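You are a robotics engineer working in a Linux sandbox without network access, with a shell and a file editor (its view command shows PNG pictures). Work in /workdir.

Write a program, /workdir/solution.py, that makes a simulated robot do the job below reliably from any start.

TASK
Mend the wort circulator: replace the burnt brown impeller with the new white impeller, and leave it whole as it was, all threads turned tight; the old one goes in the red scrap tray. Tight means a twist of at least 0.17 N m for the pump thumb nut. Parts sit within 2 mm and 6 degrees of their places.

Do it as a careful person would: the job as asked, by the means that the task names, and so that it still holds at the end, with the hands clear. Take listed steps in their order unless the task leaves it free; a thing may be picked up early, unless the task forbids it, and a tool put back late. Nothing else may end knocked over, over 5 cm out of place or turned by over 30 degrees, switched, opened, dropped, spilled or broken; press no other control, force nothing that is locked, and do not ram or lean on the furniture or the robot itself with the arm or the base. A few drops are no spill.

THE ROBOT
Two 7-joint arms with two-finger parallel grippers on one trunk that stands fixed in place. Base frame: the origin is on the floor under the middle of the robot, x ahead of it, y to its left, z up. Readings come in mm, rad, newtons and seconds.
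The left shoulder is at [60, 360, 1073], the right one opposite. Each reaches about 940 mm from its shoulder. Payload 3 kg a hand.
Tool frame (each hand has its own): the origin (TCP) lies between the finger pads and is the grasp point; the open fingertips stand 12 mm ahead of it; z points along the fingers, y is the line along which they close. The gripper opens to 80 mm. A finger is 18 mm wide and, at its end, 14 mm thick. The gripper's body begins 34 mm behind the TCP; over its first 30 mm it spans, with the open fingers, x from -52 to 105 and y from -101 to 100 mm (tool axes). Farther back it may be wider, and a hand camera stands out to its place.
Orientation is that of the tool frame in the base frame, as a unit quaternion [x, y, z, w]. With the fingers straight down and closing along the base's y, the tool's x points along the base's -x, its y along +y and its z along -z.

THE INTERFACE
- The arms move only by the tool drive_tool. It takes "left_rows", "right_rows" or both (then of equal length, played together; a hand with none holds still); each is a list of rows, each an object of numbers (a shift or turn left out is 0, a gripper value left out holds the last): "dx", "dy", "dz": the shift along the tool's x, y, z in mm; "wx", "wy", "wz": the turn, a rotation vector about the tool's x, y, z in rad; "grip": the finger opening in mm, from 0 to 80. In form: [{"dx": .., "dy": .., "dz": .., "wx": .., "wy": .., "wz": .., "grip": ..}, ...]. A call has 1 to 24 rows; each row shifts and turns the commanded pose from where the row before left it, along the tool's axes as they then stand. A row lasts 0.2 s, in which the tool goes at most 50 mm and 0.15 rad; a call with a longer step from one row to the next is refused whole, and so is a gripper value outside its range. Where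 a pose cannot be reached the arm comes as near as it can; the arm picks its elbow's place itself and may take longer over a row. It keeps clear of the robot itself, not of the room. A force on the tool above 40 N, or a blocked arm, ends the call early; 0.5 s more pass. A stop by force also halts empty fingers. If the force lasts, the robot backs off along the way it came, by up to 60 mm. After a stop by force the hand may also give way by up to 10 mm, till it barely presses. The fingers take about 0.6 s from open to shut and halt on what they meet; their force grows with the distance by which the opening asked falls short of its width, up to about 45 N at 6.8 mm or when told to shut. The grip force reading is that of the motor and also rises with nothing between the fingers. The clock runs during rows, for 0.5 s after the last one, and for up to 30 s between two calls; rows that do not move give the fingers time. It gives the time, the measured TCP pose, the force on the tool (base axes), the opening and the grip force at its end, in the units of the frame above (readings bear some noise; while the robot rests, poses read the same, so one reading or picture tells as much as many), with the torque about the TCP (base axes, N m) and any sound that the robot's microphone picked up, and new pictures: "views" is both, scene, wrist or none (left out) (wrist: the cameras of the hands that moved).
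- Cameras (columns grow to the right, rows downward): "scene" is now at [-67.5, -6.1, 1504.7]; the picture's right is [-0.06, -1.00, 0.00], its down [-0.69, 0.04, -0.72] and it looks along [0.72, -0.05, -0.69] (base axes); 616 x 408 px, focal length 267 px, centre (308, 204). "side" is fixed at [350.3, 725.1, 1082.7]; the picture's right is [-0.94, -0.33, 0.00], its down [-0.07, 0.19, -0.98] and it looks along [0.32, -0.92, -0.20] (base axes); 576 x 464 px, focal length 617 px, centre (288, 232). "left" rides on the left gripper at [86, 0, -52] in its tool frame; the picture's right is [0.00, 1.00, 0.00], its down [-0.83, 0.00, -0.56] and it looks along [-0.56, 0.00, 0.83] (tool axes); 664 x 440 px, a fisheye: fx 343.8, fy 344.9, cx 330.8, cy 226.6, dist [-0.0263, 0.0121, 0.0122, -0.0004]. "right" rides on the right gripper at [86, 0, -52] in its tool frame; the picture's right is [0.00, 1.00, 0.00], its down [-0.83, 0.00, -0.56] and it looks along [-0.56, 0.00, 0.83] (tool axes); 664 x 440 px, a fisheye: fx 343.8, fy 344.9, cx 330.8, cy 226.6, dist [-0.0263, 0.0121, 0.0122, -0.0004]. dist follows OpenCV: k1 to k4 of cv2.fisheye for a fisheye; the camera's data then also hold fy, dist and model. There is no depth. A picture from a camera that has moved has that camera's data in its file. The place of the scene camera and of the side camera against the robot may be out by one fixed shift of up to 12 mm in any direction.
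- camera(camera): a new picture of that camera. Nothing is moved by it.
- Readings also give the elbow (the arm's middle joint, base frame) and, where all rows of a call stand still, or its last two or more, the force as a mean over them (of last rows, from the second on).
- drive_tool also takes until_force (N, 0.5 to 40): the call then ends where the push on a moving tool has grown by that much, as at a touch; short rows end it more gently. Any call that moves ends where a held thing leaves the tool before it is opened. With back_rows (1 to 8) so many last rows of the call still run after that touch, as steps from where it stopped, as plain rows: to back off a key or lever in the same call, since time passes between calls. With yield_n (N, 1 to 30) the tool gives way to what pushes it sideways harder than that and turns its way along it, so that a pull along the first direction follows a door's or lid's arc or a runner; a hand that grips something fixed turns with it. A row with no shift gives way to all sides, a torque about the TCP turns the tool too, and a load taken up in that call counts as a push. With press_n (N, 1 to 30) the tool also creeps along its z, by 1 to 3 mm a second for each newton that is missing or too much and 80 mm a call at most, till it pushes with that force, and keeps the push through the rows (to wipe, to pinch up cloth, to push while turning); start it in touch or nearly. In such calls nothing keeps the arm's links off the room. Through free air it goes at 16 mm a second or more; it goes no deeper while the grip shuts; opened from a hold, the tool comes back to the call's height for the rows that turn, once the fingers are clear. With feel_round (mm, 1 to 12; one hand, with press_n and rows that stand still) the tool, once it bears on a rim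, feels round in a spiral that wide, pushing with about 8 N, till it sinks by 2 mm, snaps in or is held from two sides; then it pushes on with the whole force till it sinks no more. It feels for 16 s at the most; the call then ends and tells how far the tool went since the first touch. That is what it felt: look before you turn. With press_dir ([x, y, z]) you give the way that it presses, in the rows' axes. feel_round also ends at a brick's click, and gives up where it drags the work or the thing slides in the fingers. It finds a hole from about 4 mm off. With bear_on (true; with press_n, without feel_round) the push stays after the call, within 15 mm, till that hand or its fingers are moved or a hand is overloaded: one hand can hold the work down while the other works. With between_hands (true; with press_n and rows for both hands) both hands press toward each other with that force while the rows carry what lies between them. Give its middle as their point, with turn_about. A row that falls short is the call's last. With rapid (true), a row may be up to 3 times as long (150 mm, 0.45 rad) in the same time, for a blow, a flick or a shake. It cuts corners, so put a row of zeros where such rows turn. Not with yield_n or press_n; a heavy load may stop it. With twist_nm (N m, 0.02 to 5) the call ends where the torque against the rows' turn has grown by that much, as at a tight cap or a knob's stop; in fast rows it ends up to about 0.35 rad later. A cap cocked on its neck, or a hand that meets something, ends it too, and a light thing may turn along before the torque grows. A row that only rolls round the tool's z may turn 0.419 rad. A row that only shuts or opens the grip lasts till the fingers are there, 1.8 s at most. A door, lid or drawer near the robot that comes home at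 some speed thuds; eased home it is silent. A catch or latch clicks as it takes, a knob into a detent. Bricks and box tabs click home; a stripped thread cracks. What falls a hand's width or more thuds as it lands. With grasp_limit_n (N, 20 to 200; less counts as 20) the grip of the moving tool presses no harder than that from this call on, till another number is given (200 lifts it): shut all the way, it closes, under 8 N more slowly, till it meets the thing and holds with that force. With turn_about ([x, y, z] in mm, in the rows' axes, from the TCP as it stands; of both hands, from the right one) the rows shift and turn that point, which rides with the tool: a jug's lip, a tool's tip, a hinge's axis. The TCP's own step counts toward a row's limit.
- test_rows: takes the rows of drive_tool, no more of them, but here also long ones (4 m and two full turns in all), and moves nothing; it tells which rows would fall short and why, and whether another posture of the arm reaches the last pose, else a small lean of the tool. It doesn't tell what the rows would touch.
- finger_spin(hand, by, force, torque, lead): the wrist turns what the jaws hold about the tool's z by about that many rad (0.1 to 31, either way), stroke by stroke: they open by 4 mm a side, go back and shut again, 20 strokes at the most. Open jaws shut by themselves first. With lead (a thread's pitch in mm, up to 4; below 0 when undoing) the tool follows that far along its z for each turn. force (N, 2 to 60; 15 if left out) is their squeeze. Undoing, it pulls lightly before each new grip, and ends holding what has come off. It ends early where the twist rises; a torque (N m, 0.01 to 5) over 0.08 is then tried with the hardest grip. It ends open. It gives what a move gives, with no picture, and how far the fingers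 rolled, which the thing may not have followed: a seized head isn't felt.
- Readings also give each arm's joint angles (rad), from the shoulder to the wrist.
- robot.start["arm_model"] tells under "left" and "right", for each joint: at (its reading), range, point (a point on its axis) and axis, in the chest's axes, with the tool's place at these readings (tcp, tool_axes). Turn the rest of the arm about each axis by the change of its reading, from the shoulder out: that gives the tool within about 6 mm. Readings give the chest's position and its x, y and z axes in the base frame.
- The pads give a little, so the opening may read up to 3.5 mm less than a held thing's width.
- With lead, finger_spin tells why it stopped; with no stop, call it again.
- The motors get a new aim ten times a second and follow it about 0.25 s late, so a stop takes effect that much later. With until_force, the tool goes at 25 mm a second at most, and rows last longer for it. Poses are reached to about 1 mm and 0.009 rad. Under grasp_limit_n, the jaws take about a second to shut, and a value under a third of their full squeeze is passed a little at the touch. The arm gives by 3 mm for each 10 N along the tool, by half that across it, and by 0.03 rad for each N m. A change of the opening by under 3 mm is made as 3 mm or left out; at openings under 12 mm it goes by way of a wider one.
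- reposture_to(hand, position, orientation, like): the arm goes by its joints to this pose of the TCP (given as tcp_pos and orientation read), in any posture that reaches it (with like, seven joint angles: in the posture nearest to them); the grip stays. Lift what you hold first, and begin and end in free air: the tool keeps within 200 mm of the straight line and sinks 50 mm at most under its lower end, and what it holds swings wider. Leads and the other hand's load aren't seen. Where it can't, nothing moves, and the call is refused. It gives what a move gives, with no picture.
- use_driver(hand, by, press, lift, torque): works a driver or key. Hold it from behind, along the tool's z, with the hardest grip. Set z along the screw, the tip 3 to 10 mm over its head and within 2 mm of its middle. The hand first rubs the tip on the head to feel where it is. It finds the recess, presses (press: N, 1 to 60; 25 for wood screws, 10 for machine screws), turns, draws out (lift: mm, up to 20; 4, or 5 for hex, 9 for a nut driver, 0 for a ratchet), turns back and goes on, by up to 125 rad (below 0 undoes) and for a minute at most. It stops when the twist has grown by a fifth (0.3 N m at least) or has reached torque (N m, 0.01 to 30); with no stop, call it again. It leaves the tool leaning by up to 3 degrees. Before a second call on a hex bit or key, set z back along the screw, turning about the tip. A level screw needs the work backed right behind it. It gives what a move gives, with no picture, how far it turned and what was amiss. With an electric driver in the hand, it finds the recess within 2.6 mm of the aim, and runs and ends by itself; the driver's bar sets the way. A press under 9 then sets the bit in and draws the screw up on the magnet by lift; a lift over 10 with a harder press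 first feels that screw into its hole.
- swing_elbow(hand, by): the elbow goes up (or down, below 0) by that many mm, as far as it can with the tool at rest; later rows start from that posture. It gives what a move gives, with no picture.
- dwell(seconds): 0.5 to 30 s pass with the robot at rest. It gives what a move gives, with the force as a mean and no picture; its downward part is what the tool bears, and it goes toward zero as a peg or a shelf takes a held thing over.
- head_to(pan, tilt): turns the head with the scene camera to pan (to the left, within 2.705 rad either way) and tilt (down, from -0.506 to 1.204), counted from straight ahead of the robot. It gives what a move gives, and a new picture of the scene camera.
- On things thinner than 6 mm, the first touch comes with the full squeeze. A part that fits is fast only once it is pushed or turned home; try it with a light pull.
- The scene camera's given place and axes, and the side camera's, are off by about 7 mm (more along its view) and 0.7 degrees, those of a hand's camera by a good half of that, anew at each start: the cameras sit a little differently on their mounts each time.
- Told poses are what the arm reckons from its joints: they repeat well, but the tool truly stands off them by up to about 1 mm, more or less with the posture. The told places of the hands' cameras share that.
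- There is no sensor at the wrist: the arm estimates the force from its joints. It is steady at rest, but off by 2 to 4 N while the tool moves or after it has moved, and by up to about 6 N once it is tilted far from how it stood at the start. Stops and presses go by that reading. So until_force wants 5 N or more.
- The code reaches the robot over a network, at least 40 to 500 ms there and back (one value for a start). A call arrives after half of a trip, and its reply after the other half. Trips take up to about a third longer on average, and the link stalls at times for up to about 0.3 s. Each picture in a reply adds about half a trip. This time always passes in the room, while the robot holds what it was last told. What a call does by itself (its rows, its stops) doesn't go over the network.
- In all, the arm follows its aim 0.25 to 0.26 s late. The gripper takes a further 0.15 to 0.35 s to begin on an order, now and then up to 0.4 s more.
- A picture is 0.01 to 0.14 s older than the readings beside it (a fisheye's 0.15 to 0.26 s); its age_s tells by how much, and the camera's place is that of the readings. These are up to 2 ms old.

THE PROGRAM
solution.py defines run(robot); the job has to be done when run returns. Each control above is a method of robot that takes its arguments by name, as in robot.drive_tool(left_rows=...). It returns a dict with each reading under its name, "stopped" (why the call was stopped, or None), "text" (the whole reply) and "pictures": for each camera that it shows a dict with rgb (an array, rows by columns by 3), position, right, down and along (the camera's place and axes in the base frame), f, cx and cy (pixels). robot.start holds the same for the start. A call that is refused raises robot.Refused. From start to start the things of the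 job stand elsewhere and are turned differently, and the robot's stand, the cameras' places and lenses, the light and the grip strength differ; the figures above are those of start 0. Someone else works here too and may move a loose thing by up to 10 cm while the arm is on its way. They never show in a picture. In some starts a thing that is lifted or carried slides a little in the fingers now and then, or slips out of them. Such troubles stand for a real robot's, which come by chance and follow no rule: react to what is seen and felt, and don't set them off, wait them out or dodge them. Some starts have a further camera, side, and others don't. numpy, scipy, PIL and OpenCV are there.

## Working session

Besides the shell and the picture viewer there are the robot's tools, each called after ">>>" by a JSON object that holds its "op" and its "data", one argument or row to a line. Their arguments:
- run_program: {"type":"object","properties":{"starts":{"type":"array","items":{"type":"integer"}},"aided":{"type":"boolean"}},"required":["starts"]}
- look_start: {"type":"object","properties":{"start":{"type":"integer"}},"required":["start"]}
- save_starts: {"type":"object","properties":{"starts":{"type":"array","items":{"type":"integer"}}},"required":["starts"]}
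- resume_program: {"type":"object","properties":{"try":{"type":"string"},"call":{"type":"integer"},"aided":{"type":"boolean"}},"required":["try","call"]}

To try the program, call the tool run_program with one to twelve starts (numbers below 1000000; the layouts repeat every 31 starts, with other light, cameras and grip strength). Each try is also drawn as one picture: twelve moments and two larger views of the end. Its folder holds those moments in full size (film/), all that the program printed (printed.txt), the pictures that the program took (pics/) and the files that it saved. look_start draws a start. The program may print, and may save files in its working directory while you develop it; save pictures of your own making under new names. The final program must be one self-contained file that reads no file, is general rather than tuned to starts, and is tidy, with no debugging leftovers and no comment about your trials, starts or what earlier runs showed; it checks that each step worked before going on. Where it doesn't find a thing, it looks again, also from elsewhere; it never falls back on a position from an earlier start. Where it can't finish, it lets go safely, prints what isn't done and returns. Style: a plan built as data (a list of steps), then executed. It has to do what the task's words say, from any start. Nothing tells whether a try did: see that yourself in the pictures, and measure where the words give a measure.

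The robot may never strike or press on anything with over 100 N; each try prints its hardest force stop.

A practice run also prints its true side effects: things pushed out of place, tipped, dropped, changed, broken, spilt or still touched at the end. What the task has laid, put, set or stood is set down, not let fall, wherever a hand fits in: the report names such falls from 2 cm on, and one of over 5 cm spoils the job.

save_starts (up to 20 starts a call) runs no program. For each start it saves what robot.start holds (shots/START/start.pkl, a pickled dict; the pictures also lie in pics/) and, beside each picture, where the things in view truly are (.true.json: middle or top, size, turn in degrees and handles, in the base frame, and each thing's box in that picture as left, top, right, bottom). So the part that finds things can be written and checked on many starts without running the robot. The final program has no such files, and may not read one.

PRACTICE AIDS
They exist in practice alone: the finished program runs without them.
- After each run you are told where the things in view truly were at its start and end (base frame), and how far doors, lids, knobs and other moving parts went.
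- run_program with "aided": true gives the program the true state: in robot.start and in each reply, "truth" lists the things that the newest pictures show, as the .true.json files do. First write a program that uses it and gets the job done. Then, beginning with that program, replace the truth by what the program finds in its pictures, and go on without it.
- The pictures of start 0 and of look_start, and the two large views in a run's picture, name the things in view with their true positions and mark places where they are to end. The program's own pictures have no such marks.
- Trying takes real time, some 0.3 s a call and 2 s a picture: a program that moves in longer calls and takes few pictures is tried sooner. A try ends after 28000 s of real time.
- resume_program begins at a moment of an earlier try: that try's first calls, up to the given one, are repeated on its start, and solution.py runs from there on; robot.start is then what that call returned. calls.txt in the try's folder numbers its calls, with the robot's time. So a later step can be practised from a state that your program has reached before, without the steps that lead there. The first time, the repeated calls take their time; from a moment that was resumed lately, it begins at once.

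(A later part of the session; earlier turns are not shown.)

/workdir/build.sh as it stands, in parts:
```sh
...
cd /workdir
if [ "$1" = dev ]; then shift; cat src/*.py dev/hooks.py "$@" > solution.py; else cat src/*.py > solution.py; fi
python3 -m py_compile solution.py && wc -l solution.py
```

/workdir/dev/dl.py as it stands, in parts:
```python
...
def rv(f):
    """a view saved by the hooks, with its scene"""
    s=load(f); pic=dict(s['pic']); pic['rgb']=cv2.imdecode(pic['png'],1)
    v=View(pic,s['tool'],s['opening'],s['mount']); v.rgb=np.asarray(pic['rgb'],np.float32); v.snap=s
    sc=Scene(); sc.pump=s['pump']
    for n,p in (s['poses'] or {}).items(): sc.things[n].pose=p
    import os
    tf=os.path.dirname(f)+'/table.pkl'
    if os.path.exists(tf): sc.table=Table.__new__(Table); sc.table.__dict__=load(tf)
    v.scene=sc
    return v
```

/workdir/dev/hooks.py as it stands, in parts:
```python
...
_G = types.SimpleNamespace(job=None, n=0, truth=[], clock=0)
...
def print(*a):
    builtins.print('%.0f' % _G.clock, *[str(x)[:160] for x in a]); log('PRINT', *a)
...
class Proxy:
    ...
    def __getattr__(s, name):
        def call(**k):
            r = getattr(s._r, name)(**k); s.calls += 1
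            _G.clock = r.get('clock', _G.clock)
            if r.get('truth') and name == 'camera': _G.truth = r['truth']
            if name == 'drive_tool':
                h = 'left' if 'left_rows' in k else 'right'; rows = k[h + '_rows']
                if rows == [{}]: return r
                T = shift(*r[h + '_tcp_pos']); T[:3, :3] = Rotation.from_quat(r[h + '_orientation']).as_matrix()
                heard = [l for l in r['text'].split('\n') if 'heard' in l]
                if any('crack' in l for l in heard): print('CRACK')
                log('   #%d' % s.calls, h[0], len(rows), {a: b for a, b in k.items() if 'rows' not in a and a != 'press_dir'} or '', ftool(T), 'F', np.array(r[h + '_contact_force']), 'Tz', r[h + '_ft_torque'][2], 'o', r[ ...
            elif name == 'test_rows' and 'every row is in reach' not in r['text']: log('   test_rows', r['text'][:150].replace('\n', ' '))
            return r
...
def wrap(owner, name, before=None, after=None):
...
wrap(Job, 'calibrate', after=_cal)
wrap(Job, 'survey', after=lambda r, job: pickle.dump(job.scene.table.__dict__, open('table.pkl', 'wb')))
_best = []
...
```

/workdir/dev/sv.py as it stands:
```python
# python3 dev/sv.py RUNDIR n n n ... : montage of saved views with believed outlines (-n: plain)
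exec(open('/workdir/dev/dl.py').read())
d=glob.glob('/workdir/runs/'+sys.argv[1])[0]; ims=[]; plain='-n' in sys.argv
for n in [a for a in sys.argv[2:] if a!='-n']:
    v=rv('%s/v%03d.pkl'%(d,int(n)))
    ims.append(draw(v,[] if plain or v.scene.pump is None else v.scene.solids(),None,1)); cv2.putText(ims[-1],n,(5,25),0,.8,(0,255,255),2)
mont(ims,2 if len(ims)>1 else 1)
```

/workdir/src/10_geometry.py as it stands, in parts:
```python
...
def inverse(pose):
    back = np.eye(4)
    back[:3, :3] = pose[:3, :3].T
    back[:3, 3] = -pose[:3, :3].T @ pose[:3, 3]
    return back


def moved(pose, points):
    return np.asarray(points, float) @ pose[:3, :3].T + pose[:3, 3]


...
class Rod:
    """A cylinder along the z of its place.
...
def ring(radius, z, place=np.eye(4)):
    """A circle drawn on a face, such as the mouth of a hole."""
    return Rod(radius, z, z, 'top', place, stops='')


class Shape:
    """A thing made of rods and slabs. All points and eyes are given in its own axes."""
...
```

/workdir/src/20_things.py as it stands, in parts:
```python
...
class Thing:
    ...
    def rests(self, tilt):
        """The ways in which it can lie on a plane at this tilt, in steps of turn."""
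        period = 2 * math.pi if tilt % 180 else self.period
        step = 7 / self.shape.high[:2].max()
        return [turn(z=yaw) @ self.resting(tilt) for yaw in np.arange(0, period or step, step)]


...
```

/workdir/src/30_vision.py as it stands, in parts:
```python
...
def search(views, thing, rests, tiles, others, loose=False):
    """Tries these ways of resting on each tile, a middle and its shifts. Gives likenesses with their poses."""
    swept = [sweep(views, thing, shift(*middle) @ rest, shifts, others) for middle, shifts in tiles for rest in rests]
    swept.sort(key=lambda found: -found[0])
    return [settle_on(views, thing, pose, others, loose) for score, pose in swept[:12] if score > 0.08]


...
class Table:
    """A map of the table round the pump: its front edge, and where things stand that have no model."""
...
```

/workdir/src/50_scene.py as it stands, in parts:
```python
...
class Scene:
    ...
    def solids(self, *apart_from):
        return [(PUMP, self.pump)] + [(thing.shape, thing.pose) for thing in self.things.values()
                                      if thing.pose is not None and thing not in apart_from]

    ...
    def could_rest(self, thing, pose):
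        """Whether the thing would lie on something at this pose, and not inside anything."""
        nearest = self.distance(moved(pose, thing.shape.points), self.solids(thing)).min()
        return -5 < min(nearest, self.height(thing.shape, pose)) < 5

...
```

```bash
cd /workdir; sed -n '/set the right nut aside/,/unscrew the left nut/p' runs/020_start3/log.txt | cut -c1-220; echo; sed -n '/put the right nut on/,$p' runs/020_start3/log.txt | head -60 | cut -c1-220
```

```text
 202.6 ===  set the right nut aside
 204.2    #53 r 5 {'until_force': 30} [ -0.6 -51.8 114.6] y67 l0 r-0.2 F [ 0.9 -0.6 -0.4] Tz 0.13 o 22.6 43.0 
 206.0    #54 r 4  [ -59.9 -120.2   81.1] y45 l-0 r-0.1 F [-0.6  0.1  0.7] Tz 0.15 o 0.0 33.2 STOP stopped in row 4 (right hand): the held thing left the tool; the commanded pose is now the
 206.0 PRINT set the right nut aside: the right nut slipped out of the fingers
 207.3    #55 r 1  [ -59.9 -120.    81.1] y45 l-0 r-0.1 F [-0.6  0.   0.7] Tz 0.17 o 31.9 0.0 
 208.1  view v011 right [ -59.9 -120.    81.1] y45 l-0 r-0.1
 208.1   confirm right nut False [0 0] [ -60.2 -120.5   66.7] yaw45.2 tilt0.1 | err [-60.9 -67.7  -5.1] true yaw -90.0 tilt 0 0.0s
 210.7    #58 r 8  [-109.5 -120.3  184.8] y-0 l0 r-0.1 F [0.8 0.1 0.2] Tz 0.0 o 31.9 0.0 
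 211.5  view v012 right [-109.4 -120.3  184.9] y-0 l0 r-0.1
 211.5   confirm right nut False [0 0] [ -60.2 -120.5   66.7] yaw45.2 tilt0.1 | err [-60.9 -67.7  -5.1] true yaw -90.0 tilt 0 0.0s
 212.9    #61 r 2  [-149.7  -70.9  219.2] y-0 l-0 r-0.0 F [ 1.4 -0.4  0.6] Tz -0.03 o 31.9 0.1 
 213.7  view v013 right [-149.9  -70.6  219.6] y-0 l0 r-0.1
 213.7   seek right nut True [71 26] [  -4.8 -138.2   -0.1] yaw0.2 tilt0.0 | err [ -5.6 -85.6 -71.8] true yaw -90.0 tilt 0 0.2s
 213.7 ===  unscrew the left nut

 531.6 ===  put the right nut on its stud
 532.9  view v032 right [ -0.2  -0.6 157.6] y30 l0 r-0.4
 532.9   confirm right nut True [70 76] [  -2.5 -136.1   -0.1] yaw0.2 tilt0.0 | err [ -3.3 -83.5 -71.8] true yaw -90.0 tilt 0 0.0s
 532.9  plan right nut OnPump  ('right', '[  -2.5 -136.1   14.9] y-45 l-0 r-0.0', 'grip', array([ 0.,  0., 15.])) 2.3s
 538.4    #301 r 1  [ -0.2  -0.6 157.5] y30 l0 r-0.4 F [ 0.7 -0.2 -0.5] Tz 0.01 o 38.9 0.1 
 541.6    #302 r 12  [  -2.7 -136.4   64.4] y-45 l0 r0.0 F [0.8 0.  0.4] Tz -0.01 o 38.9 0.1 
 542.5  view v033 right [  -2.7 -136.2   64.7] y-44 l0 r0.0
 542.5   confirm right nut True [57 67] [  -1.3 -137.5   -4. ] yaw-44.8 tilt0.3 | err [ -2.  -84.9 -75.8] true yaw -90.0 tilt 0 0.0s
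 543.6    #305 r 1  [  -1.5 -137.6   60.7] y-45 l0 r0.6 F [1.  0.9 1.2] Tz 0.12 o 38.9 0.1 
 546.6    #306 r 10 {'until_force': 7.0} [  -2.  -137.7   12.4] y-45 l0 r0.4 F [1.7 0.5 2.1] Tz 0.04 o 38.9 0.1 STOP stopped in row 10 (right hand): the force on the tool changed by as much as was asked; the
 547.6    #307 r 2  [  -1.3 -137.7   61.3] y-45 l0 r0.6 F [ 0.   0.  -0.4] Tz 0.05 o 38.9 0.0 
 547.6 PRINT put the right nut on its stud: the fingers met something on their way to the right nut
 548.5  view v034 right [  -1.2 -137.8   61.2] y-45 l0 r0.6
 548.5   confirm right nut True [69 70] [  -1.2 -137.3   -4. ] yaw-44.8 tilt0.3 | err [ -1.9 -84.7 -75.8] true yaw -90.0 tilt 0 0.0s
 548.5  plan right nut OnPump  ('right', '[  -1.2 -137.3   14. ] y-45 l-0 r0.3', 'grip', array([ 0.,  0., 18.])) 0.7s
 550.3    #310 r 1  [  -1.1 -137.    63.9] y-45 l0 r0.4 F [ 0.2  0.  -0.5] Tz 0.08 o 38.9 0.1 
 551.1  view v035 right [  -1.  -137.5   63.9] y-45 l0 r0.6
 551.1   confirm right nut True [67 67] [  -1.3 -137.5   -4.1] yaw-44.9 tilt0.3 | err [ -2.  -84.9 -75.8] true yaw -90.0 tilt 0 0.0s
 552.3    #313 r 1  [  -1.  -137.5   63.9] y-45 l0 r0.6 F [ 0.4  0.3 -0.5] Tz 0.03 o 38.9 0.0 
 555.0    #314 r 10 {'until_force': 7.0} [  -0.8 -137.8   14.4] y-45 l0 r0.4 F [0.2 1.  0.7] Tz 0.15 o 38.9 0.1 
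 556.4    #315 r 2  [  -0.8 -137.9   14.3] y-45 l0 r0.6 F [0.3 1.  0.5] Tz 0.15 o 22.9 42.7 
 557.4    #316 r 2 {'until_force': 30} [  -1.1 -137.9   22.1] y-45 l0 r0.6 F [ 0.7  1.3 -1.2] Tz 0.12 o 22.9 42.6 
 562.7    #317 r 22  [  0.4 -51.8 117.5] y89 l0 r0.4 F [ 0.8 -1.5  0.2] Tz -0.06 o 22.9 43.1 
 563.5  view v036 right [  0.5 -52.  117.3] y90 l0 r0.4
 563.5   load right nut moved [-0.3 -0.2 -0.2] [-0.3 -0.1  0. ] agree 0.49 | err [ 0.2  0.1 -3.6] true yaw -119.0 tilt 180
 563.5   pump as seen [ 0.5  0.6 -0.1] yaw0.0 tilt0.1
 563.5  carry right nut OnPump [  0.5 -51.4  71.9] yaw90.0 tilt0.1
 564.9    #320 r 1  [  0.7 -51.5 117.3] y90 l0 r-0.1 F [ 0.5 -0.9  0.1] Tz 0.1 o 22.9 43.3 
 568.6    #321 r 14 {'until_force': 7.0} [  0.  -51.5  86.4] y90 l0 r-0.1 F [ 0.7 -0.1  2.2] Tz 0.13 o 22.9 42.4 STOP stopped in row 14 (right hand): the force on the tool changed by as much as was asked; the
 569.6    #322 r 1  [ -0.1 -51.5  86.3] y90 l0 r-0.1 F [0.5 0.4 1.7] Tz 0.13 o 38.9 0.1 
 570.6    #323 r 2  [  0.7 -51.9 135.4] y90 l0 r-0.1 F [1.6 0.4 0.1] Tz 0.04 o 38.9 0.1 
 571.5  view v037 right [  0.6 -51.5 135.7] y90 l0 r-0.1
 571.5   confirm right nut True [45 48] [  0.4 -54.4  71.9] yaw90.0 tilt0.1 | err [-0.1 -2.9  0.1] true yaw -119.0 tilt 180 0.1s
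 571.5  plan right nut OnPump  ('right', '[  0.4 -54.4  86.9] y90 l-0 r0.1', 'grip', array([ 0.,  0., 15.])) 3.4s
 576.9    #332 r 1  [  0.8 -54.  137.2] y90 l0 r-0.1 F [ 1.2  0.4 -0.2] Tz 0.05 o 38.9 0.0 
 577.8  view v038 right [  0.9 -54.2 137.3] y90 l0 r-0.1
 577.8   confirm right nut True [55 67] [  0.3 -51.4  67.6] yaw90.0 tilt1.8 | err [-0.4  0.2 -4.2] true yaw -119.0 tilt 180 0.1s
 579.1    #335 r 1  [  0.1 -51.6 133.1] y90 l-0 r1.9 F [ 1.6 -0.4 -0.5] Tz 0.07 o 38.9 0.0 
 581.7    #336 r 10 {'until_force': 7.0} [ -0.2 -51.1  82.9] y90 l-0 r1.9 F [0.5 0.7 2.4] Tz 0.16 o 38.9 0.1 
 583.2    #337 r 2  [  0.1 -50.9  81.8] y90 l-0 r1.8 F [1.3 1.  2.3] Tz 0.07 o 25.8 43.0 
 584.2    #338 r 1  [  0.  -50.8  82.9] y90 l-0 r1.8 F [0.9 0.7 1.2] Tz 0.02 o 38.9 0.0 
 584.2 PRINT put the right nut on its stud: the fingers shut to 26 mm instead of on the right nut
 584.2  plan right nut OnPump  ('right', '[ -0.1 -51.4  82.6] y90 l-0 r1.8', 'grip', array([ 0.,  0., 15.])) 3.6s
 589.9    #346 r 2  [ -0.4 -51.3 132. ] y90 l-0 r1.8 F [ 1.2 -0.3  0. ] Tz 0.15 o 38.9 0.1 
 590.7  view v039 right [ -0.3 -51.1 132.3] y90 l-0 r1.8
 590.7   confirm right nut True [63 63] [  0.3 -51.6  67.6] yaw89.9 tilt1.8 | err [-0.4 -0.1 -4.2] true yaw -119.0 tilt 180 0.1s
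 591.9    #349 r 1  [ -0.3 -51.1 132.3] y90 l-0 r1.8 F [ 0.8 -0.3  0.3] Tz 0.1 o 38.9 0.0 
 594.6    #350 r 10 {'until_force': 7.0} [  0.  -51.4  82.7] y90 l-0 r1.8 F [0.8 0.  1.7] Tz 0.28 o 38.9 0.3 
 596.2    #351 r 2  [  0.  -51.5  82.6] y90 l-0 r1.8 F [ 0.7 -0.1  1.8] Tz 0.27 o 25.8 42.6 
 597.2    #352 r 1  [ -0.4 -50.8  82.5] y90 l-0 r1.8 F [ 0.7 -0.1  1.4] Tz 0.24 o 38.9 0.2 
 597.2 PRINT put the right nut on its stud: the fingers shut to 26 mm instead of on the right nut
 597.2  plan right nut OnPump  ('right', '[ -0.2 -51.7  82.6] y90 l-0 r1.8', 'grip', array([ 0.,  0., 15.])) 3.6s
 602.9    #360 r 2  [ -0.7 -52.  132.5] y90 l-0 r1.8 F [-0.1 -0.1 -1.5] Tz 0.15 o 38.9 0.1 
 603.7  view v040 right [ -0.6 -51.7 132.5] y90 l-0 r1.8
 603.7   confirm right nut True [63 62] [  0.2 -51.4  67.6] yaw90.1 tilt1.8 | err [-0.5  0.1 -4.2] true yaw -119.0 tilt 180 0.1s
 605.0    #363 r 1  [ -0.5 -50.6 132.4] y90 l-0 r1.8 F [-0.1 -0.1 -1.1] Tz 0.14 o 38.9 0.0 
 607.6    #364 r 10 {'until_force': 7.0} [ -1.1 -50.6  82.3] y90 l-0 r1.8 F [1.1 0.  1.9] Tz 0.13 o 38.9 0.2 
 608.7    #365 r 2  [ -0.2 -51.2  82.6] y90 l-0 r1.8 F [1.1 0.6 1.1] Tz 0.2 o 38.9 0.1 
 610.1    #366 r 2  [ -0.1 -51.4  82.6] y90 l-0 r1.7 F [1.3 0.5 1.3] Tz 0.01 o 25.8 42.6 
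 611.3    #367 r 1  [ -0.1 -51.4  82.5] y90 l-0 r1.9 F [0.9 0.7 1.4] Tz 0.04 o 38.9 0.0 
```

```bash
cd /workdir; sed -n '/unscrew the right nut/,/set the head aside/p' runs/020_start5/log.txt | cut -c1-200; head -5 runs/020_start5/calls.txt | cut -c1-300; grep -n "^47\b" runs/020_start5/calls.txt | cut -c1-400
```

```text
  30.9 ===  unscrew the right nut
  52.8    #26 r 1  [-25.1 -10.5 174.6] y110 l-0 r-0.1 F [ 1.4 -0.9  1.1] Tz 0.1 o 31.7 0.1 
  54.6    #27 r 6  [ -0.6 -52.8 137.9] y67 l0 r-0.2 F [ 0.9 -0.6  0.2] Tz 0.02 o 31.7 0.0 
  55.4  view v010 right [ -0.6 -52.6 138.1] y67 l0 r-0.2
  55.4   pump as seen [ 0.1  0.7 -0.7] yaw0.0 tilt0.0
  56.3    #30 r 1  [ -0.1 -51.6 137.1] y67 l0 r-0.2 F [ 0.8 -0.3  0.6] Tz 0.02 o 31.7 0.0 
  59.0    #31 r 10 {'until_force': 7.0} [ -0.2 -51.9  87.7] y67 l0 r-0.2 F [ 0.9 -0.6  1.3] Tz 0.04 o 31.7 0.1 
  67.6    #32 r 24  [ -0.  -52.1  87.5] y67 l-0 r-0.1 F [ 1.2 -1.7  0.5] Tz 0.0 o 32.2 0.1 
  76.3    #33 r 24  [ -0.5 -51.8  87.6] y67 l0 r0.1 F [ 1.  -1.1  0.2] Tz 0.0 o 32.8 0.1 
  84.7    #34 r 24  [ -0.1 -51.9  87.5] y67 l-0 r0.0 F [ 0.  -0.7  0.1] Tz -0.1 o 32.2 0.1 
  93.1    #35 r 24  [  0.1 -52.1  87.5] y67 l-0 r0.0 F [1.7 0.2 0.8] Tz -0.18 o 31.7 0.1 
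 101.2    #36 r 24  [ -0.2 -52.1  87.6] y67 l-0 r0.1 F [ 0.9 -0.2  0.4] Tz -0.13 o 31.8 0.0 
 109.0    #37 r 24  [  0.1 -52.1  87.5] y67 l0 r-0.1 F [ 1.5 -1.4  1.1] Tz -0.19 o 32.2 0.1 
 117.3    #38 r 24  [ -0.4 -51.5  87.5] y67 l-0 r-0.1 F [ 1.2  0.  -0.1] Tz -0.01 o 32.6 0.0 
 125.5    #39 r 24  [ -0.4 -52.1  87.3] y67 l-0 r-0.1 F [ 1.4 -0.8 -0.1] Tz -0.02 o 32.2 0.1 
 133.9    #40 r 24  [ -0.1 -52.2  87.6] y67 l-0 r-0.1 F [ 0.2 -0.7  0.4] Tz -0.02 o 32.8 0.0 
 142.2    #41 r 24  [ -0.4 -51.5  87.6] y67 l0 r0.1 F [ 1.1 -0.5  0.4] Tz -0.07 o 31.9 0.0 
 150.4    #42 r 24  [ -0.1 -51.4  87.3] y67 l0 r0.2 F [0.8 0.3 0. ] Tz 0.04 o 32.0 0.0 
 158.8    #43 r 24  [ -0.  -52.   87.4] y67 l-0 r-0.1 F [ 2.  -0.5  0.5] Tz -0.06 o 32.6 0.1 
 167.3    #44 r 24  [ -0.1 -52.   87.4] y67 l-0 r-0.1 F [ 0.1 -1.1  0.1] Tz -0.14 o 32.0 0.0 
 175.5    #45 r 24  [  0.1 -52.1  87.4] y67 l-0 r-0.2 F [ 0.8 -0.7  0.3] Tz 0.05 o 32.6 0.0 
 184.0    #46 r 24  [  0.3 -52.4  87.5] y67 l0 r0.0 F [ 1.4 -1.3  0.3] Tz -0.02 o 31.6 0.0 
 187.6    #47 r 24  [  0.4 -51.9  87.7] y67 l-0 r-0.3 F [ 0.  -0.6  1.2] Tz -0.02 o 23.3 44.0 STOP stopped in row 9 (right hand): the force on the tool passed its limit at 40 N (the reading
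 189.0    #48 r 1  [  0.4 -51.9  87.7] y67 l-0 r-0.3 F [ 0.2 -0.7  1. ] Tz -0.03 o 32.2 0.1 
 189.8    #49 r 1  [  0.3 -51.9  87.7] y67 l-0 r0.4 F [ 0.2 -1.1  0.9] Tz -0.03 o 32.2 0.1 
 190.5    #50 r 1  [  0.1 -51.8  92.3] y67 l-0 r0.4 F [ 1.1 -0.5 -0.4] Tz -0.07 o 32.2 0.0 
 191.7    #51 r 2  [  0.4 -51.9  92.4] y67 l-0 r0.4 F [ 1.8 -2.1  0.2] Tz -0.1 o 22.6 44.3 
 193.2    #52 r 6 {'until_force': 8} [  0.4 -51.9  92.4] y67 l-0 r0.4 F [ 0.9 -0.8  0. ] Tz -0.09 o 22.6 43.9 STOP stopped in row 5 (right hand): the force on the tool changed by as much as was asked;
 194.3    #53 r 1  [  0.4 -51.9  92.4] y67 l-0 r0.4 F [ 1.2 -0.7  0.1] Tz -0.09 o 32.6 0.1 
 195.2    #54 r 1  [  0.1 -51.5  87.6] y67 l-0 r-0.1 F [ 1.2 -0.5 -0.2] Tz -0.03 o 32.6 0.0 
 203.9    #55 r 24  [  0.3 -51.4  87.6] y67 l-0 r0.0 F [-0.5 -0.7  0.9] Tz -0.07 o 32.4 0.0 
 204.7    #56 r 1  [ -0.3 -52.1  91.9] y67 l0 r-0.0 F [ 1.4 -0.3  0.7] Tz -0.06 o 32.4 0.0 
 206.1    #57 r 2  [ -0.1 -52.1  92. ] y67 l0 r-0.0 F [ 1.1 -0.1  0.8] Tz -0.06 o 23.0 43.6 
 207.8    #58 r 6 {'until_force': 8} [ -0.1 -51.9  98.5] y67 l0 r-0.0 F [ 0.3  0.6 -1. ] Tz -0.07 o 23.0 43.7 
 207.8 ===  set the right nut aside
 209.2    #59 r 4 {'until_force': 30} [ -0.3 -52.3 113.3] y67 l0 r-0.0 F [ 1.7 -0.6 -0.8] Tz -0.16 o 23.0 44.0 
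 211.6    #60 r 8  [ -41.2 -160.7   79.8] y15 l0 r0.2 F [-0.7 -0.4  0.4] Tz -0.12 o 23.0 43.7 
 212.3  view v011 right [ -41.2 -160.6   80. ] y15 l0 r0.2
 212.3   load right nut moved [-0.6  0.1 -0.7] [-0.   0.5  0. ] agree 0.75 | err [ 0.6 -0.1  0.4] true yaw -85.0 tilt 0
 212.3  carry right nut OnTable [ -40. -160.    0.] yaw15.0 tilt0.0
 213.4    #63 r 1  [ -41.3 -160.5   78.8] y15 l-0 r0.2 F [-0.3 -0.3  0.5] Tz -0.15 o 23.0 45.0 
 218.8    #64 r 24 {'until_force': 7.0} [ -41.  -159.9   18.3] y15 l-0 r0.1 F [-0.5  0.   1.1] Tz 0.09 o 23.0 43.9 
 220.1    #65 r 5 {'until_force': 7.0} [ -41.1 -160.    14. ] y15 l-0 r0.1 F [ 0.5 -0.9  1.6] Tz 0.11 o 23.0 44.1 STOP stopped in row 4 (right hand): the force on the tool changed by as much as was as
 221.1    #66 r 1  [ -41.  -160.1   14. ] y15 l-0 r0.1 F [ 0.6 -0.9  1.7] Tz 0.1 o 39.0 0.0 
 222.8    #67 r 2  [ -40.4 -159.4   64.3] y15 l-0 r0.1 F [ 0.4 -1.3 -0.3] Tz -0.02 o 39.0 0.1 
 224.3  view v012 right [ -41.4 -160.    64.1] y15 l-0 r0.2
 224.3   confirm right nut True [79 81] [ -40.5 -159.9   -0. ] yaw15.0 tilt0.0 | err [0.7 0.3 0.4] true yaw -85.0 tilt 0 0.0s
 224.3 ===  unscrew the left nut
 225.6    #70 r 1  [ -41.3 -159.9   64.2] y15 l-0 r0.2 F [ 1.2 -1.8  0.4] Tz 0.01 o 32.0 0.0 
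 228.4    #71 r 10  [ -0.9  52.5 138.6] y67 l-0 r0.0 F [ 0.4 -1.2 -0.6] Tz 0.01 o 32.0 0.0 
 229.1  view v013 right [ -0.5  52.2 138.7] y67 l-0 r-0.0
 229.1   pump as seen [-0.2  0.3 -0.4] yaw0.1 tilt0.0
 230.1    #74 r 1  [ -0.5  52.2 138.7] y67 l-0 r-0.0 F [ 1.  -1.2 -0.8] Tz 0.05 o 32.0 0.1 
 231.1    #75 r 2  [ -0.4  52.6 137.4] y67 l0 r-0.0 F [ 1.  -2.1  0.1] Tz -0.08 o 32.0 0.1 
 233.6    #76 r 10 {'until_force': 7.0} [ 0.5 52.6 87. ] y67 l0 r-0.0 F [1.1 0.1 1.6] Tz 0.01 o 32.0 0.0 
 241.6    #77 r 24  [-0.6 52.8 87.1] y67 l0 r-0.1 F [ 0.4 -0.8  0. ] Tz -0.06 o 32.0 0.1 
 249.8    #78 r 24  [-0.3 52.4 87.9] y67 l-0 r0.0 F [ 0.7 -0.7 -0.2] Tz -0.14 o 31.7 0.0 
 258.3    #79 r 24  [-0.1 52.2 87.2] y67 l0 r-0.2 F [ 0.5 -1.1  0.2] Tz 0.0 o 32.2 0.0 
 266.3    #80 r 24  [-0.3 52.4 88.1] y67 l0 r-0.0 F [-0.1 -1.   0.2] Tz -0.01 o 32.8 0.1 
 274.8    #81 r 24  [-0.4 52.2 87.1] y67 l0 r0.1 F [ 1.4 -1.2 -0.1] Tz -0.01 o 32.0 0.1 
 282.6    #82 r 24  [-0.6 52.5 87.5] y67 l-0 r-0.1 F [ 0.8  0.  -0.7] Tz -0.02 o 31.8 0.1 
 291.1    #83 r 24  [ 0.8 52.4 87.2] y67 l-0 r-0.1 F [0.6 0.5 1. ] Tz 0.03 o 31.8 0.0 
 299.1    #84 r 24  [-0.4 52.8 87.6] y67 l0 r0.1 F [ 0.3  0.2 -0.3] Tz -0.05 o 32.2 0.1 
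 307.3    #85 r 24  [-0.1 52.4 87.2] y67 l0 r-0.2 F [ 2.1  0.1 -0.5] Tz 0.02 o 32.6 0.0 
 315.8    #86 r 24  [-0.1 52.9 87.3] y67 l0 r0.1 F [ 0.  -1.5 -0.2] Tz 0.0 o 32.0 0.0 
 324.4    #87 r 24  [-0.6 53.2 87.2] y67 l0 r-0.2 F [ 0.7 -0.2  0. ] Tz -0.05 o 32.0 0.0 
 332.6    #88 r 24  [-0.4 52.  87.5] y67 l0 r-0.2 F [ 0.  -0.5 -0.4] Tz 0.09 o 32.8 0.0 
 341.3    #89 r 24  [-0.5 52.7 87.3] y67 l0 r0.2 F [ 0.3 -1.1 -1.1] Tz -0.15 o 32.0 0.2 
 349.3    #90 r 24  [ 0.4 52.4 87.7] y67 l-0 r-0.1 F [ 1.  -0.7 -0.1] Tz -0.04 o 32.5 0.1 
 357.6    #91 r 24  [-0.9 53.1 87.4] y67 l0 r0.2 F [ 0.3 -1.   0.6] Tz 0.01 o 31.8 0.1 
 361.2    #92 r 24  [ 0.1 52.7 87.5] y67 l0 r-0.1 F [ 0.4 -1.   1.5] Tz 0.09 o 23.8 43.6 STOP stopped in row 9 (right hand): the force on the tool passed its limit at 40 N (the reading
 362.5    #93 r 1  [ 0.1 52.7 87.5] y67 l0 r-0.1 F [ 0.3 -0.5  1.2] Tz 0.11 o 31.7 0.1 
 363.3    #94 r 1  [ 0.1 52.7 87.4] y67 l0 r-0.1 F [ 0.3 -0.5  1.2] Tz 0.12 o 31.7 0.2 
 364.0    #95 r 1  [-0.  52.7 93. ] y67 l0 r-0.1 F [-0.1  0.7 -1.1] Tz 0.02 o 31.7 0.0 
 365.2    #96 r 2  [-0.  52.7 93. ] y67 l0 r-0.1 F [-0.2  0.8 -1. ] Tz 0.01 o 22.8 43.9 
 366.7    #97 r 6 {'until_force': 8} [-0.  52.7 93. ] y67 l0 r-0.1 F [-0.7  0.9 -1. ] Tz 0.01 o 22.8 44.3 STOP stopped in row 5 (right hand): the force on the tool changed by as much as was asked; the
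 367.8    #98 r 1  [-0.  52.7 93. ] y67 l0 r-0.1 F [-0.1  0.7 -1. ] Tz 0.02 o 31.8 0.0 
 368.6    #99 r 1  [-0.6 53.1 87.4] y67 l-0 r0.2 F [ 1.1 -0.3  1. ] Tz 0.1 o 31.8 0.0 
 369.6    #100 r 24  [-0.1 52.2 87.3] y67 l-0 r-0.1 F [ 1.  -0.3  1. ] Tz 0.05 o 23.8 43.9 STOP stopped in row 1 (right hand): the force on the tool passed its limit at 40 N (the reading
 370.8    #101 r 1  [-0.1 52.2 87.3] y67 l-0 r-0.1 F [ 1.2 -0.6  0.7] Tz 0.05 o 31.7 0.0 
 371.6    #102 r 1  [-0.6 52.9 87.5] y67 l0 r0.3 F [ 0.3 -0.7  0.3] Tz 0.06 o 31.7 0.2 
 372.4    #103 r 1  [-0.3 52.9 92.4] y67 l0 r0.3 F [ 1.6  0.2 -0.8] Tz 0.01 o 31.7 0.0 
 373.7    #104 r 2  [ 0.3 52.8 92.5] y67 l0 r0.3 F [ 2.6 -1.8 -0.5] Tz 0.0 o 22.8 44.4 
 375.3    #105 r 6 {'until_force': 8} [ 0.3 52.8 92.5] y67 l0 r0.5 F [ 0.8  0.4 -0.7] Tz -0.01 o 22.8 43.7 STOP stopped in row 5 (right hand): the force on the tool changed by as much as was asked; th
 376.4    #106 r 1  [ 0.3 52.8 92.6] y67 l0 r0.5 F [ 1.4  0.5 -0.7] Tz 0.01 o 31.8 0.0 
 377.2    #107 r 1  [-0.5 53.1 88. ] y67 l0 r-0.2 F [ 1.2  0.5 -0.3] Tz 0.02 o 31.8 0.0 
 385.4    #108 r 24  [-0.9 52.6 87.6] y66 l-0 r-0.1 F [ 1.3 -0.1 -0.3] Tz -0.21 o 32.2 0.1 
 386.1    #109 r 1  [-0.8 53.  93.6] y67 l-0 r-0.1 F [ 1.  -0.2 -2.2] Tz -0.2 o 32.2 0.0 
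 387.7    #110 r 2  [-0.3 52.9 93.3] y67 l-0 r-0.1 F [ 2.5 -1.9 -0.8] Tz -0.18 o 23.2 43.6 
 389.4    #111 r 6 {'until_force': 8} [-0.3 52.8 98.7] y67 l-0 r-0.1 F [ 1.4 -0.8 -2.6] Tz -0.1 o 23.2 43.8 
 389.4 ===  set the left nut aside
 390.8    #112 r 4 {'until_force': 30} [ -0.5  52.9 115.1] y67 l-0 r-0.1 F [ 0.6  0.4 -1.2] Tz -0.13 o 23.2 44.1 
 392.9    #113 r 6  [ 20.3 259.9  81.9] y45 l-0 r-0.1 F [ 0.  -1.1  1.1] Tz -0.05 o 23.2 44.6 
 393.6  view v014 right [ 20.1 259.9  81.4] y45 l-0 r-0.2
 393.6   load left nut moved [ 0.3  0.1 -0.7] [-0.3  0.6  0. ] agree 0.71 | err [0.2 0.  0.8] true yaw -58.0 tilt 0
 393.6  carry left nut OnTable [ 20. 260.   0.] yaw45.0 tilt0.0
 394.7    #116 r 1  [ 20.2 259.7  81.4] y45 l-0 r-0.7 F [ 0.6 -1.   0.4] Tz -0.05 o 23.2 44.3 
 400.1    #117 r 24 {'until_force': 7.0} [ 21.1 260.9  21.2] y45 l-0 r-0.6 F [ 0.6 -0.2  0.5] Tz 0.01 o 23.2 44.3 
 401.7    #118 r 5 {'until_force': 7.0} [ 20.6 261.4  15.1] y45 l-0 r-0.6 F [0.6 0.  0.7] Tz 0.07 o 23.2 43.9 STOP stopped in row 5 (right hand): the force on the tool changed by as much as was asked;
 402.6    #119 r 1  [ 20.5 261.3  15. ] y45 l-0 r-0.6 F [0.7 0.  0.7] Tz 0.07 o 39.1 0.1 
 403.6    #120 r 2  [ 20.9 260.9  65.3] y45 l-1 r-0.7 F [ 1.3 -0.7 -1.8] Tz -0.09 o 39.1 0.1 
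 404.4  view v015 right [ 20.9 261.   65.2] y45 l-1 r-0.7
 404.4   confirm left nut True [75 78] [ 20.  260.8  -0. ] yaw45.0 tilt0.0 | err [0.  0.6 0.4] true yaw -58.0 tilt 0 0.0s
 404.4 ===  set the head aside
1 3.5 s drive_tool
2 5.5 s drive_tool
3 6.2 s drive_tool
4 6.3 s camera
5 8.4 s drive_tool
47:47 187.6 s drive_tool
```

```bash
cd /workdir; python3 dev/sv.py '020_start3' 12 13 33 36 -n
```

```text
(no output)
```

View /workdir/dev/a.png

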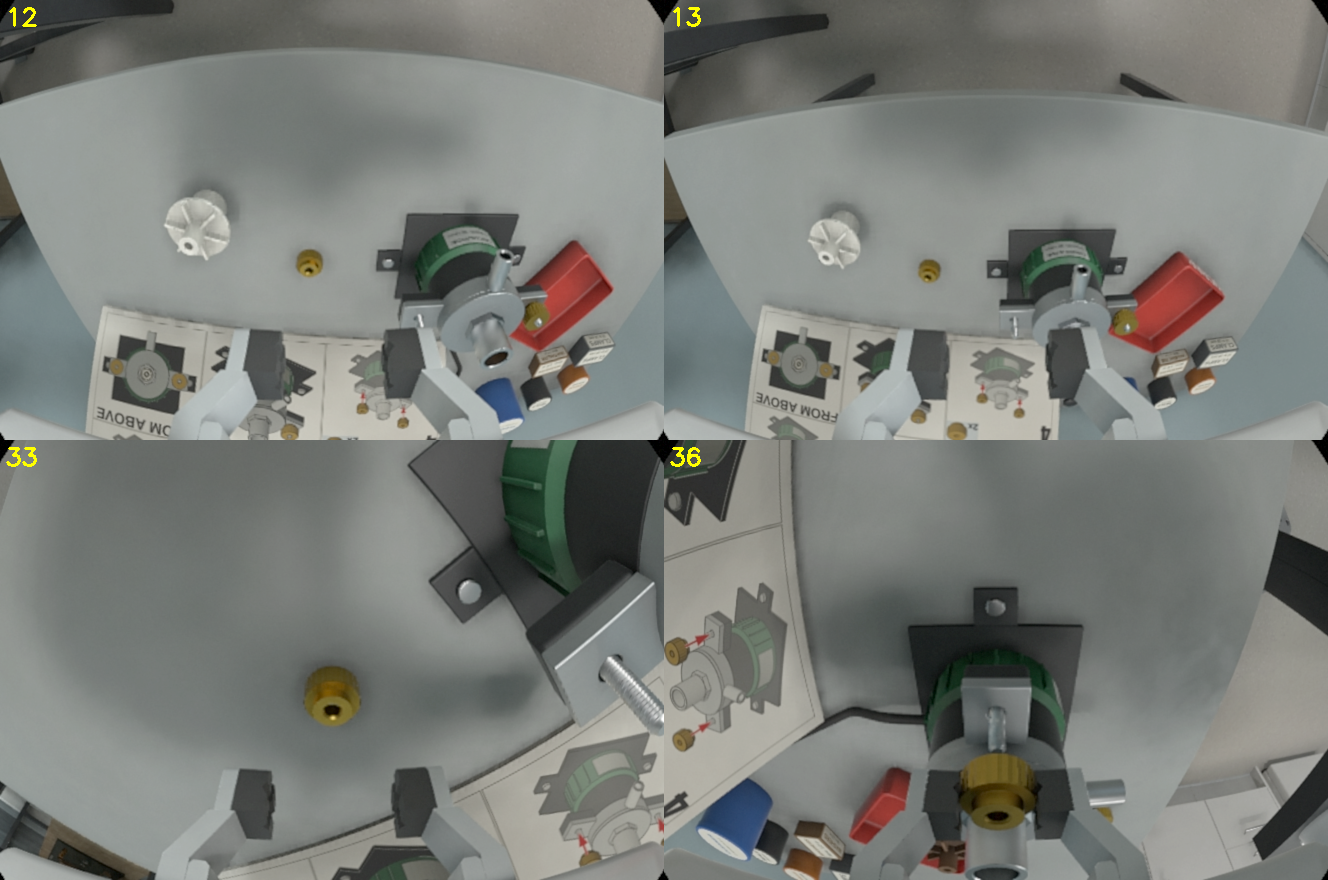

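```bash
cd /workdir; cat > dev/t11.py <<'E'
exec(open('/workdir/dev/dl.py').read())
d='/workdir/runs/020_start3/'
def test(ns,name,near,shape=None):
    vs=[rv(d+'v%03d.pkl'%n) for n in ns]; sc=vs[-1].scene; th=sc.things[name]
    if shape: th.shape=shape
    others=sc.solids(th); near=moved(sc.pump,near)
    tiles=list(sc.tiles(th,near,30,0)); out=[]
    for tilt in th.tilts:
        f=[x for x in search(vs,th,th.rests(tilt),tiles,others) if sc.could_rest(th,x[1])]
        s,p=max(f,key=lambda x:x[0],default=(0,None)); out.append('%d: %.2f'%(tilt,s))
    print(ns,name,out)
N2=Shape(Rod(11.6,5,16),Rod(8,0,5.5,'foot sides'),ring(3.2,16),ring(3.2,0))
for sh in (None,N2):
    for ns in ([12],[13],[12,13],[32],[33],[34],[35]): test(ns,'right nut',(-2,-137,0),sh)
    for ns in ([16],[17],[18]):
        try: test(ns,'left nut',(-99,141,0),sh)
        except Exception as e: print(ns,e)
E
python3 dev/t11.py; grep -n " view v01[4-9]" runs/020_start3/log.txt
```

```text
68: 217.9  view v014 right [  0.7  52.8 137.9] y67 l-0 r0.1
96: 369.1  view v015 right [-99.  140.2  79.6] y45 l-0 r-0.1
104: 380.5  view v016 right [-99.4 139.7  64.4] y45 l-0 r-0.1
110: 386.1  view v017 right [ -0.   -0.5 157.6] y30 l-0 r0.0
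117: 398.1  view v018 right [ -18.8 -360.   106.4] y-29 l-0 r0.1
126: 410.9  view v019 right [ -19.7 -360.2   91.4] y-30 l0 r-0.1Traceback (most recent call last):
  File "/workdir/dev/t11.py", line 14, in <module>
    for ns in ([12],[13],[12,13],[32],[33],[34],[35]): test(ns,'right nut',(-2,-137,0),sh)
                                                       ~~~~^^^^^^^^^^^^^^^^^^^^^^^^^^^^^^^
  File "/workdir/dev/t11.py", line 7, in test
    tiles=list(sc.tiles(th,near,30,0)); out=[]
  File "/workdir/src/50_scene.py", line 94, in tiles
    free = self.table.look_up(self.table.to_clutter, spots) > -8 - mapped_as_clutter
           ^^^^^^^^^^^^^^^^^^
AttributeError: 'NoneType' object has no attribute 'look_up'
```

```bash
cd /workdir; python3 - <<'E'
s=open('dev/hooks.py').read()
s=s.replace("""wrap(Job, 'survey', after=lambda r, job: pickle.dump(job.scene.table.__dict__, open('table.pkl', 'wb')))""","""wrap(Job, 'do', after=lambda r, job, st: 'look over' in st.title and pickle.dump(job.scene.table.__dict__, open('table.pkl', 'wb')))""")
s=s.replace("""if r.get('truth') and name == 'camera': _G.truth = r['truth']""","""if name == 'camera': _G.truth = r.get('truth') or []""")
s=s.replace("""'STOP ' + r['stopped'][:90]""","""'STOP ' + r['stopped'][:200 if 'limit' in r['stopped'] else 90]""")
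open('dev/hooks.py','w').write(s)
s=open('dev/dl.py').read()
s=s.replace("""    v.scene=sc
""","""    elif sc.pump is not None:
        t=sc.table=Table.__new__(Table); t.pump=sc.pump; t.back=inverse(sc.pump); t.z=sc.pump[2,3]
        t.to_edge=t.to_clutter=np.full((len(Table.XS),len(Table.YS)),100.); t.spots=np.zeros((0,3))
    v.scene=sc
""")
open('dev/dl.py','w').write(s)
E
python3 dev/t11.py
```

```text
[12] right nut ['0: 0.71', '54: 0.72', '90: 0.65', '180: 0.81']
[13] right nut ['0: 0.70', '54: 0.76', '90: 0.67', '180: 0.78']
[12, 13] right nut ['0: 0.71', '54: 0.73', '90: 0.66', '180: 0.80']
[32] right nut ['0: 0.70', '54: 0.59', '90: 0.51', '180: 0.82']
[33] right nut ['0: 0.57', '54: 0.58', '90: 0.48', '180: 0.79']
[34] right nut ['0: 0.53', '54: 0.60', '90: 0.47', '180: 0.81']
[35] right nut ['0: 0.55', '54: 0.55', '90: 0.48', '180: 0.77']
[16] left nut ['0: 0.79', '54: 0.57', '90: 0.46', '180: 0.37']
[17] left nut ['0: 0.86', '54: 0.64', '90: 0.60', '180: 0.60']
[18] left nut ['0: 0.00', '54: 0.00', '90: 0.00', '180: 0.00']
[12] right nut ['0: 0.71', '54: 0.72', '90: 0.65', '180: 0.78']
[13] right nut ['0: 0.70', '54: 0.76', '90: 0.67', '180: 0.75']
[12, 13] right nut ['0: 0.71', '54: 0.73', '90: 0.66', '180: 0.77']
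[32] right nut ['0: 0.70', '54: 0.59', '90: 0.49', '180: 0.80']
[33] right nut ['0: 0.57', '54: 0.58', '90: 0.48', '180: 0.78']
[34] right nut ['0: 0.53', '54: 0.60', '90: 0.47', '180: 0.80']
[35] right nut ['0: 0.55', '54: 0.55', '90: 0.48', '180: 0.77']
[16] left nut ['0: 0.79', '54: 0.57', '90: 0.46', '180: 0.35']
[17] left nut ['0: 0.86', '54: 0.64', '90: 0.60', '180: 0.58']
[18] left nut ['0: 0.00', '54: 0.00', '90: 0.00', '180: 0.00']
```

```bash
cd /workdir; cat > solution.py <<'E'
def strokes(g, way, count, S=0.8):
    forth, back = ([{'wz': sign * way * S / 3}] * 3 for sign in (1, -1))
    return [{'grip': g}, *forth, {'grip': 32.0}, *back] * count
def run(robot):
    r = robot.drive_tool(right_rows=strokes(0.0,-1,1))
    print(r['clock'], r['stopped'])
    r = robot.drive_tool(right_rows=[{'grip':0.0}], views='wrist')
    print(r['text'])
    for i in range(3):
        r = robot.drive_tool(right_rows=[{'grip':32.0}])
        r = robot.drive_tool(right_rows=[{'grip':0.0}])
        print('full',r['clock'], r['stopped'], r['right_opening'], r['right_finger_force'])
    for i in range(3):
        r = robot.drive_tool(right_rows=[{'grip':32.0}])
        r = robot.drive_tool(right_rows=[{'grip':19.0}])
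        print('19',r['clock'], r['stopped'], r['right_opening'], r['right_finger_force'])
    for i in range(3):
        r = robot.drive_tool(right_rows=[{'grip':32.0}])
        r = robot.drive_tool(right_rows=[{'grip':0.0}], grasp_limit_n=32)
        print('lim',r['clock'], r['stopped'], r['right_opening'], r['right_finger_force'])
E
```

```text
(no output)
```

>>> {"op": "resume_program", "data": {
  "try": "020_start5",
  "call": 46
}}

```text
start 5: the program ran to its end; ended at 213 s after 20 calls; force stops 0; side effects: wp nut1 is still touched; picture: runs/021_start5/film.png
truly, at the start (base frame, mm): white impeller middle [543.0, -557.0, 773.0], turned -73.0 degrees; steel pump head middle [517.0, -446.0, 837.0], turned -135.0 degrees; pump thumb nut middle [564.0, -419.0, 825.0], turned -135.0 degrees; pump thumb nut middle [490.0, -493.0, 825.0], turned -135.0 degrees; red scrap tray top [589.0, -285.0, 749.0], turned -109.0 degrees
truly, at the end (base frame, mm): white impeller middle [543.0, -557.0, 773.0], turned -73.0 degrees; steel pump head middle [517.0, -446.0, 837.0], turned -135.0 degrees; pump thumb nut middle [564.0, -419.0, 825.0], turned -135.0 degrees; pump thumb nut middle [490.0, -493.0, 831.0], turned -174.0 degrees; red scrap tray top [589.0, -285.0, 749.0], turned -109.0 degrees; red scrap tray middle [589.0, -285.0, 760.0], turned -109.0 degrees; leaflet middle [533.0, -773.0, 878.0], turned -135.0 degrees; washer carton middle [827.0, -453.0, 756.0], turned -127.0 degrees; cleaning powder tub middle [831.0, -555.0, 782.0], turned -135.0 degrees; clamp carton middle [877.0, -382.0, 760.0], turned -141.0 degrees; seal pot middle [898.0, -502.0, 767.0], turned -135.0 degrees
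186.9 None
clock: 188.1
left_tcp_pos: [379.8, 399.4, 1129.2]
left_orientation: [0.0, 1.0, 0.0, 0.0]
left_contact_force: [-1.6, 0.6, -0.4]
left_mean force: [-1.58, 0.65, -0.45]
left_ft_torque: [-0.06, -0.14, -0.02]
left_opening: 80.0
left_finger_force: 0.1
left_joint angles: [0.325, -0.817, -0.356, 2.592, -0.264, 1.342, 0.138]
left_elbow: [-99.0, 444.2, 1346.1]
right_tcp_pos: [489.8, -492.7, 833.1]
right_orientation: [-0.189, 0.982, 0.001, 0.0]
right_contact_force: [1.4, -0.5, 0.6]
right_mean force: [1.37, -0.44, 0.52]
right_ft_torque: [0.05, 0.14, -0.01]
right_opening: 23.4
right_finger_force: 44.1
right_joint angles: [-0.436, 0.201, 0.126, 2.564, -0.063, 0.38, -0.635]
right_elbow: [194.1, -411.0, 1366.0]
right joints allow a turn about the tool's z of: [3.491, -3.665]
chest position: [-0.1, 0.1, 1073.0]
chest axes: [[1.0, 0.0, 0.0], [0.0, 1.0, 0.0], [0.0, 0.0, 1.0]]
head pan, tilt: [-0.401, 0.808]
full 190.4 None 23.4 44.6
full 192.8 None 23.3 43.8
full 195.8 None 23.3 43.6
19 198.4 None 23.3 26.4
19 200.7 None 23.3 26.1
19 203.0 None 23.3 26.3
lim 206.3 None 23.2 25.7
lim 209.4 None 23.2 26.9
lim 212.8 None 22.9 25.8
```

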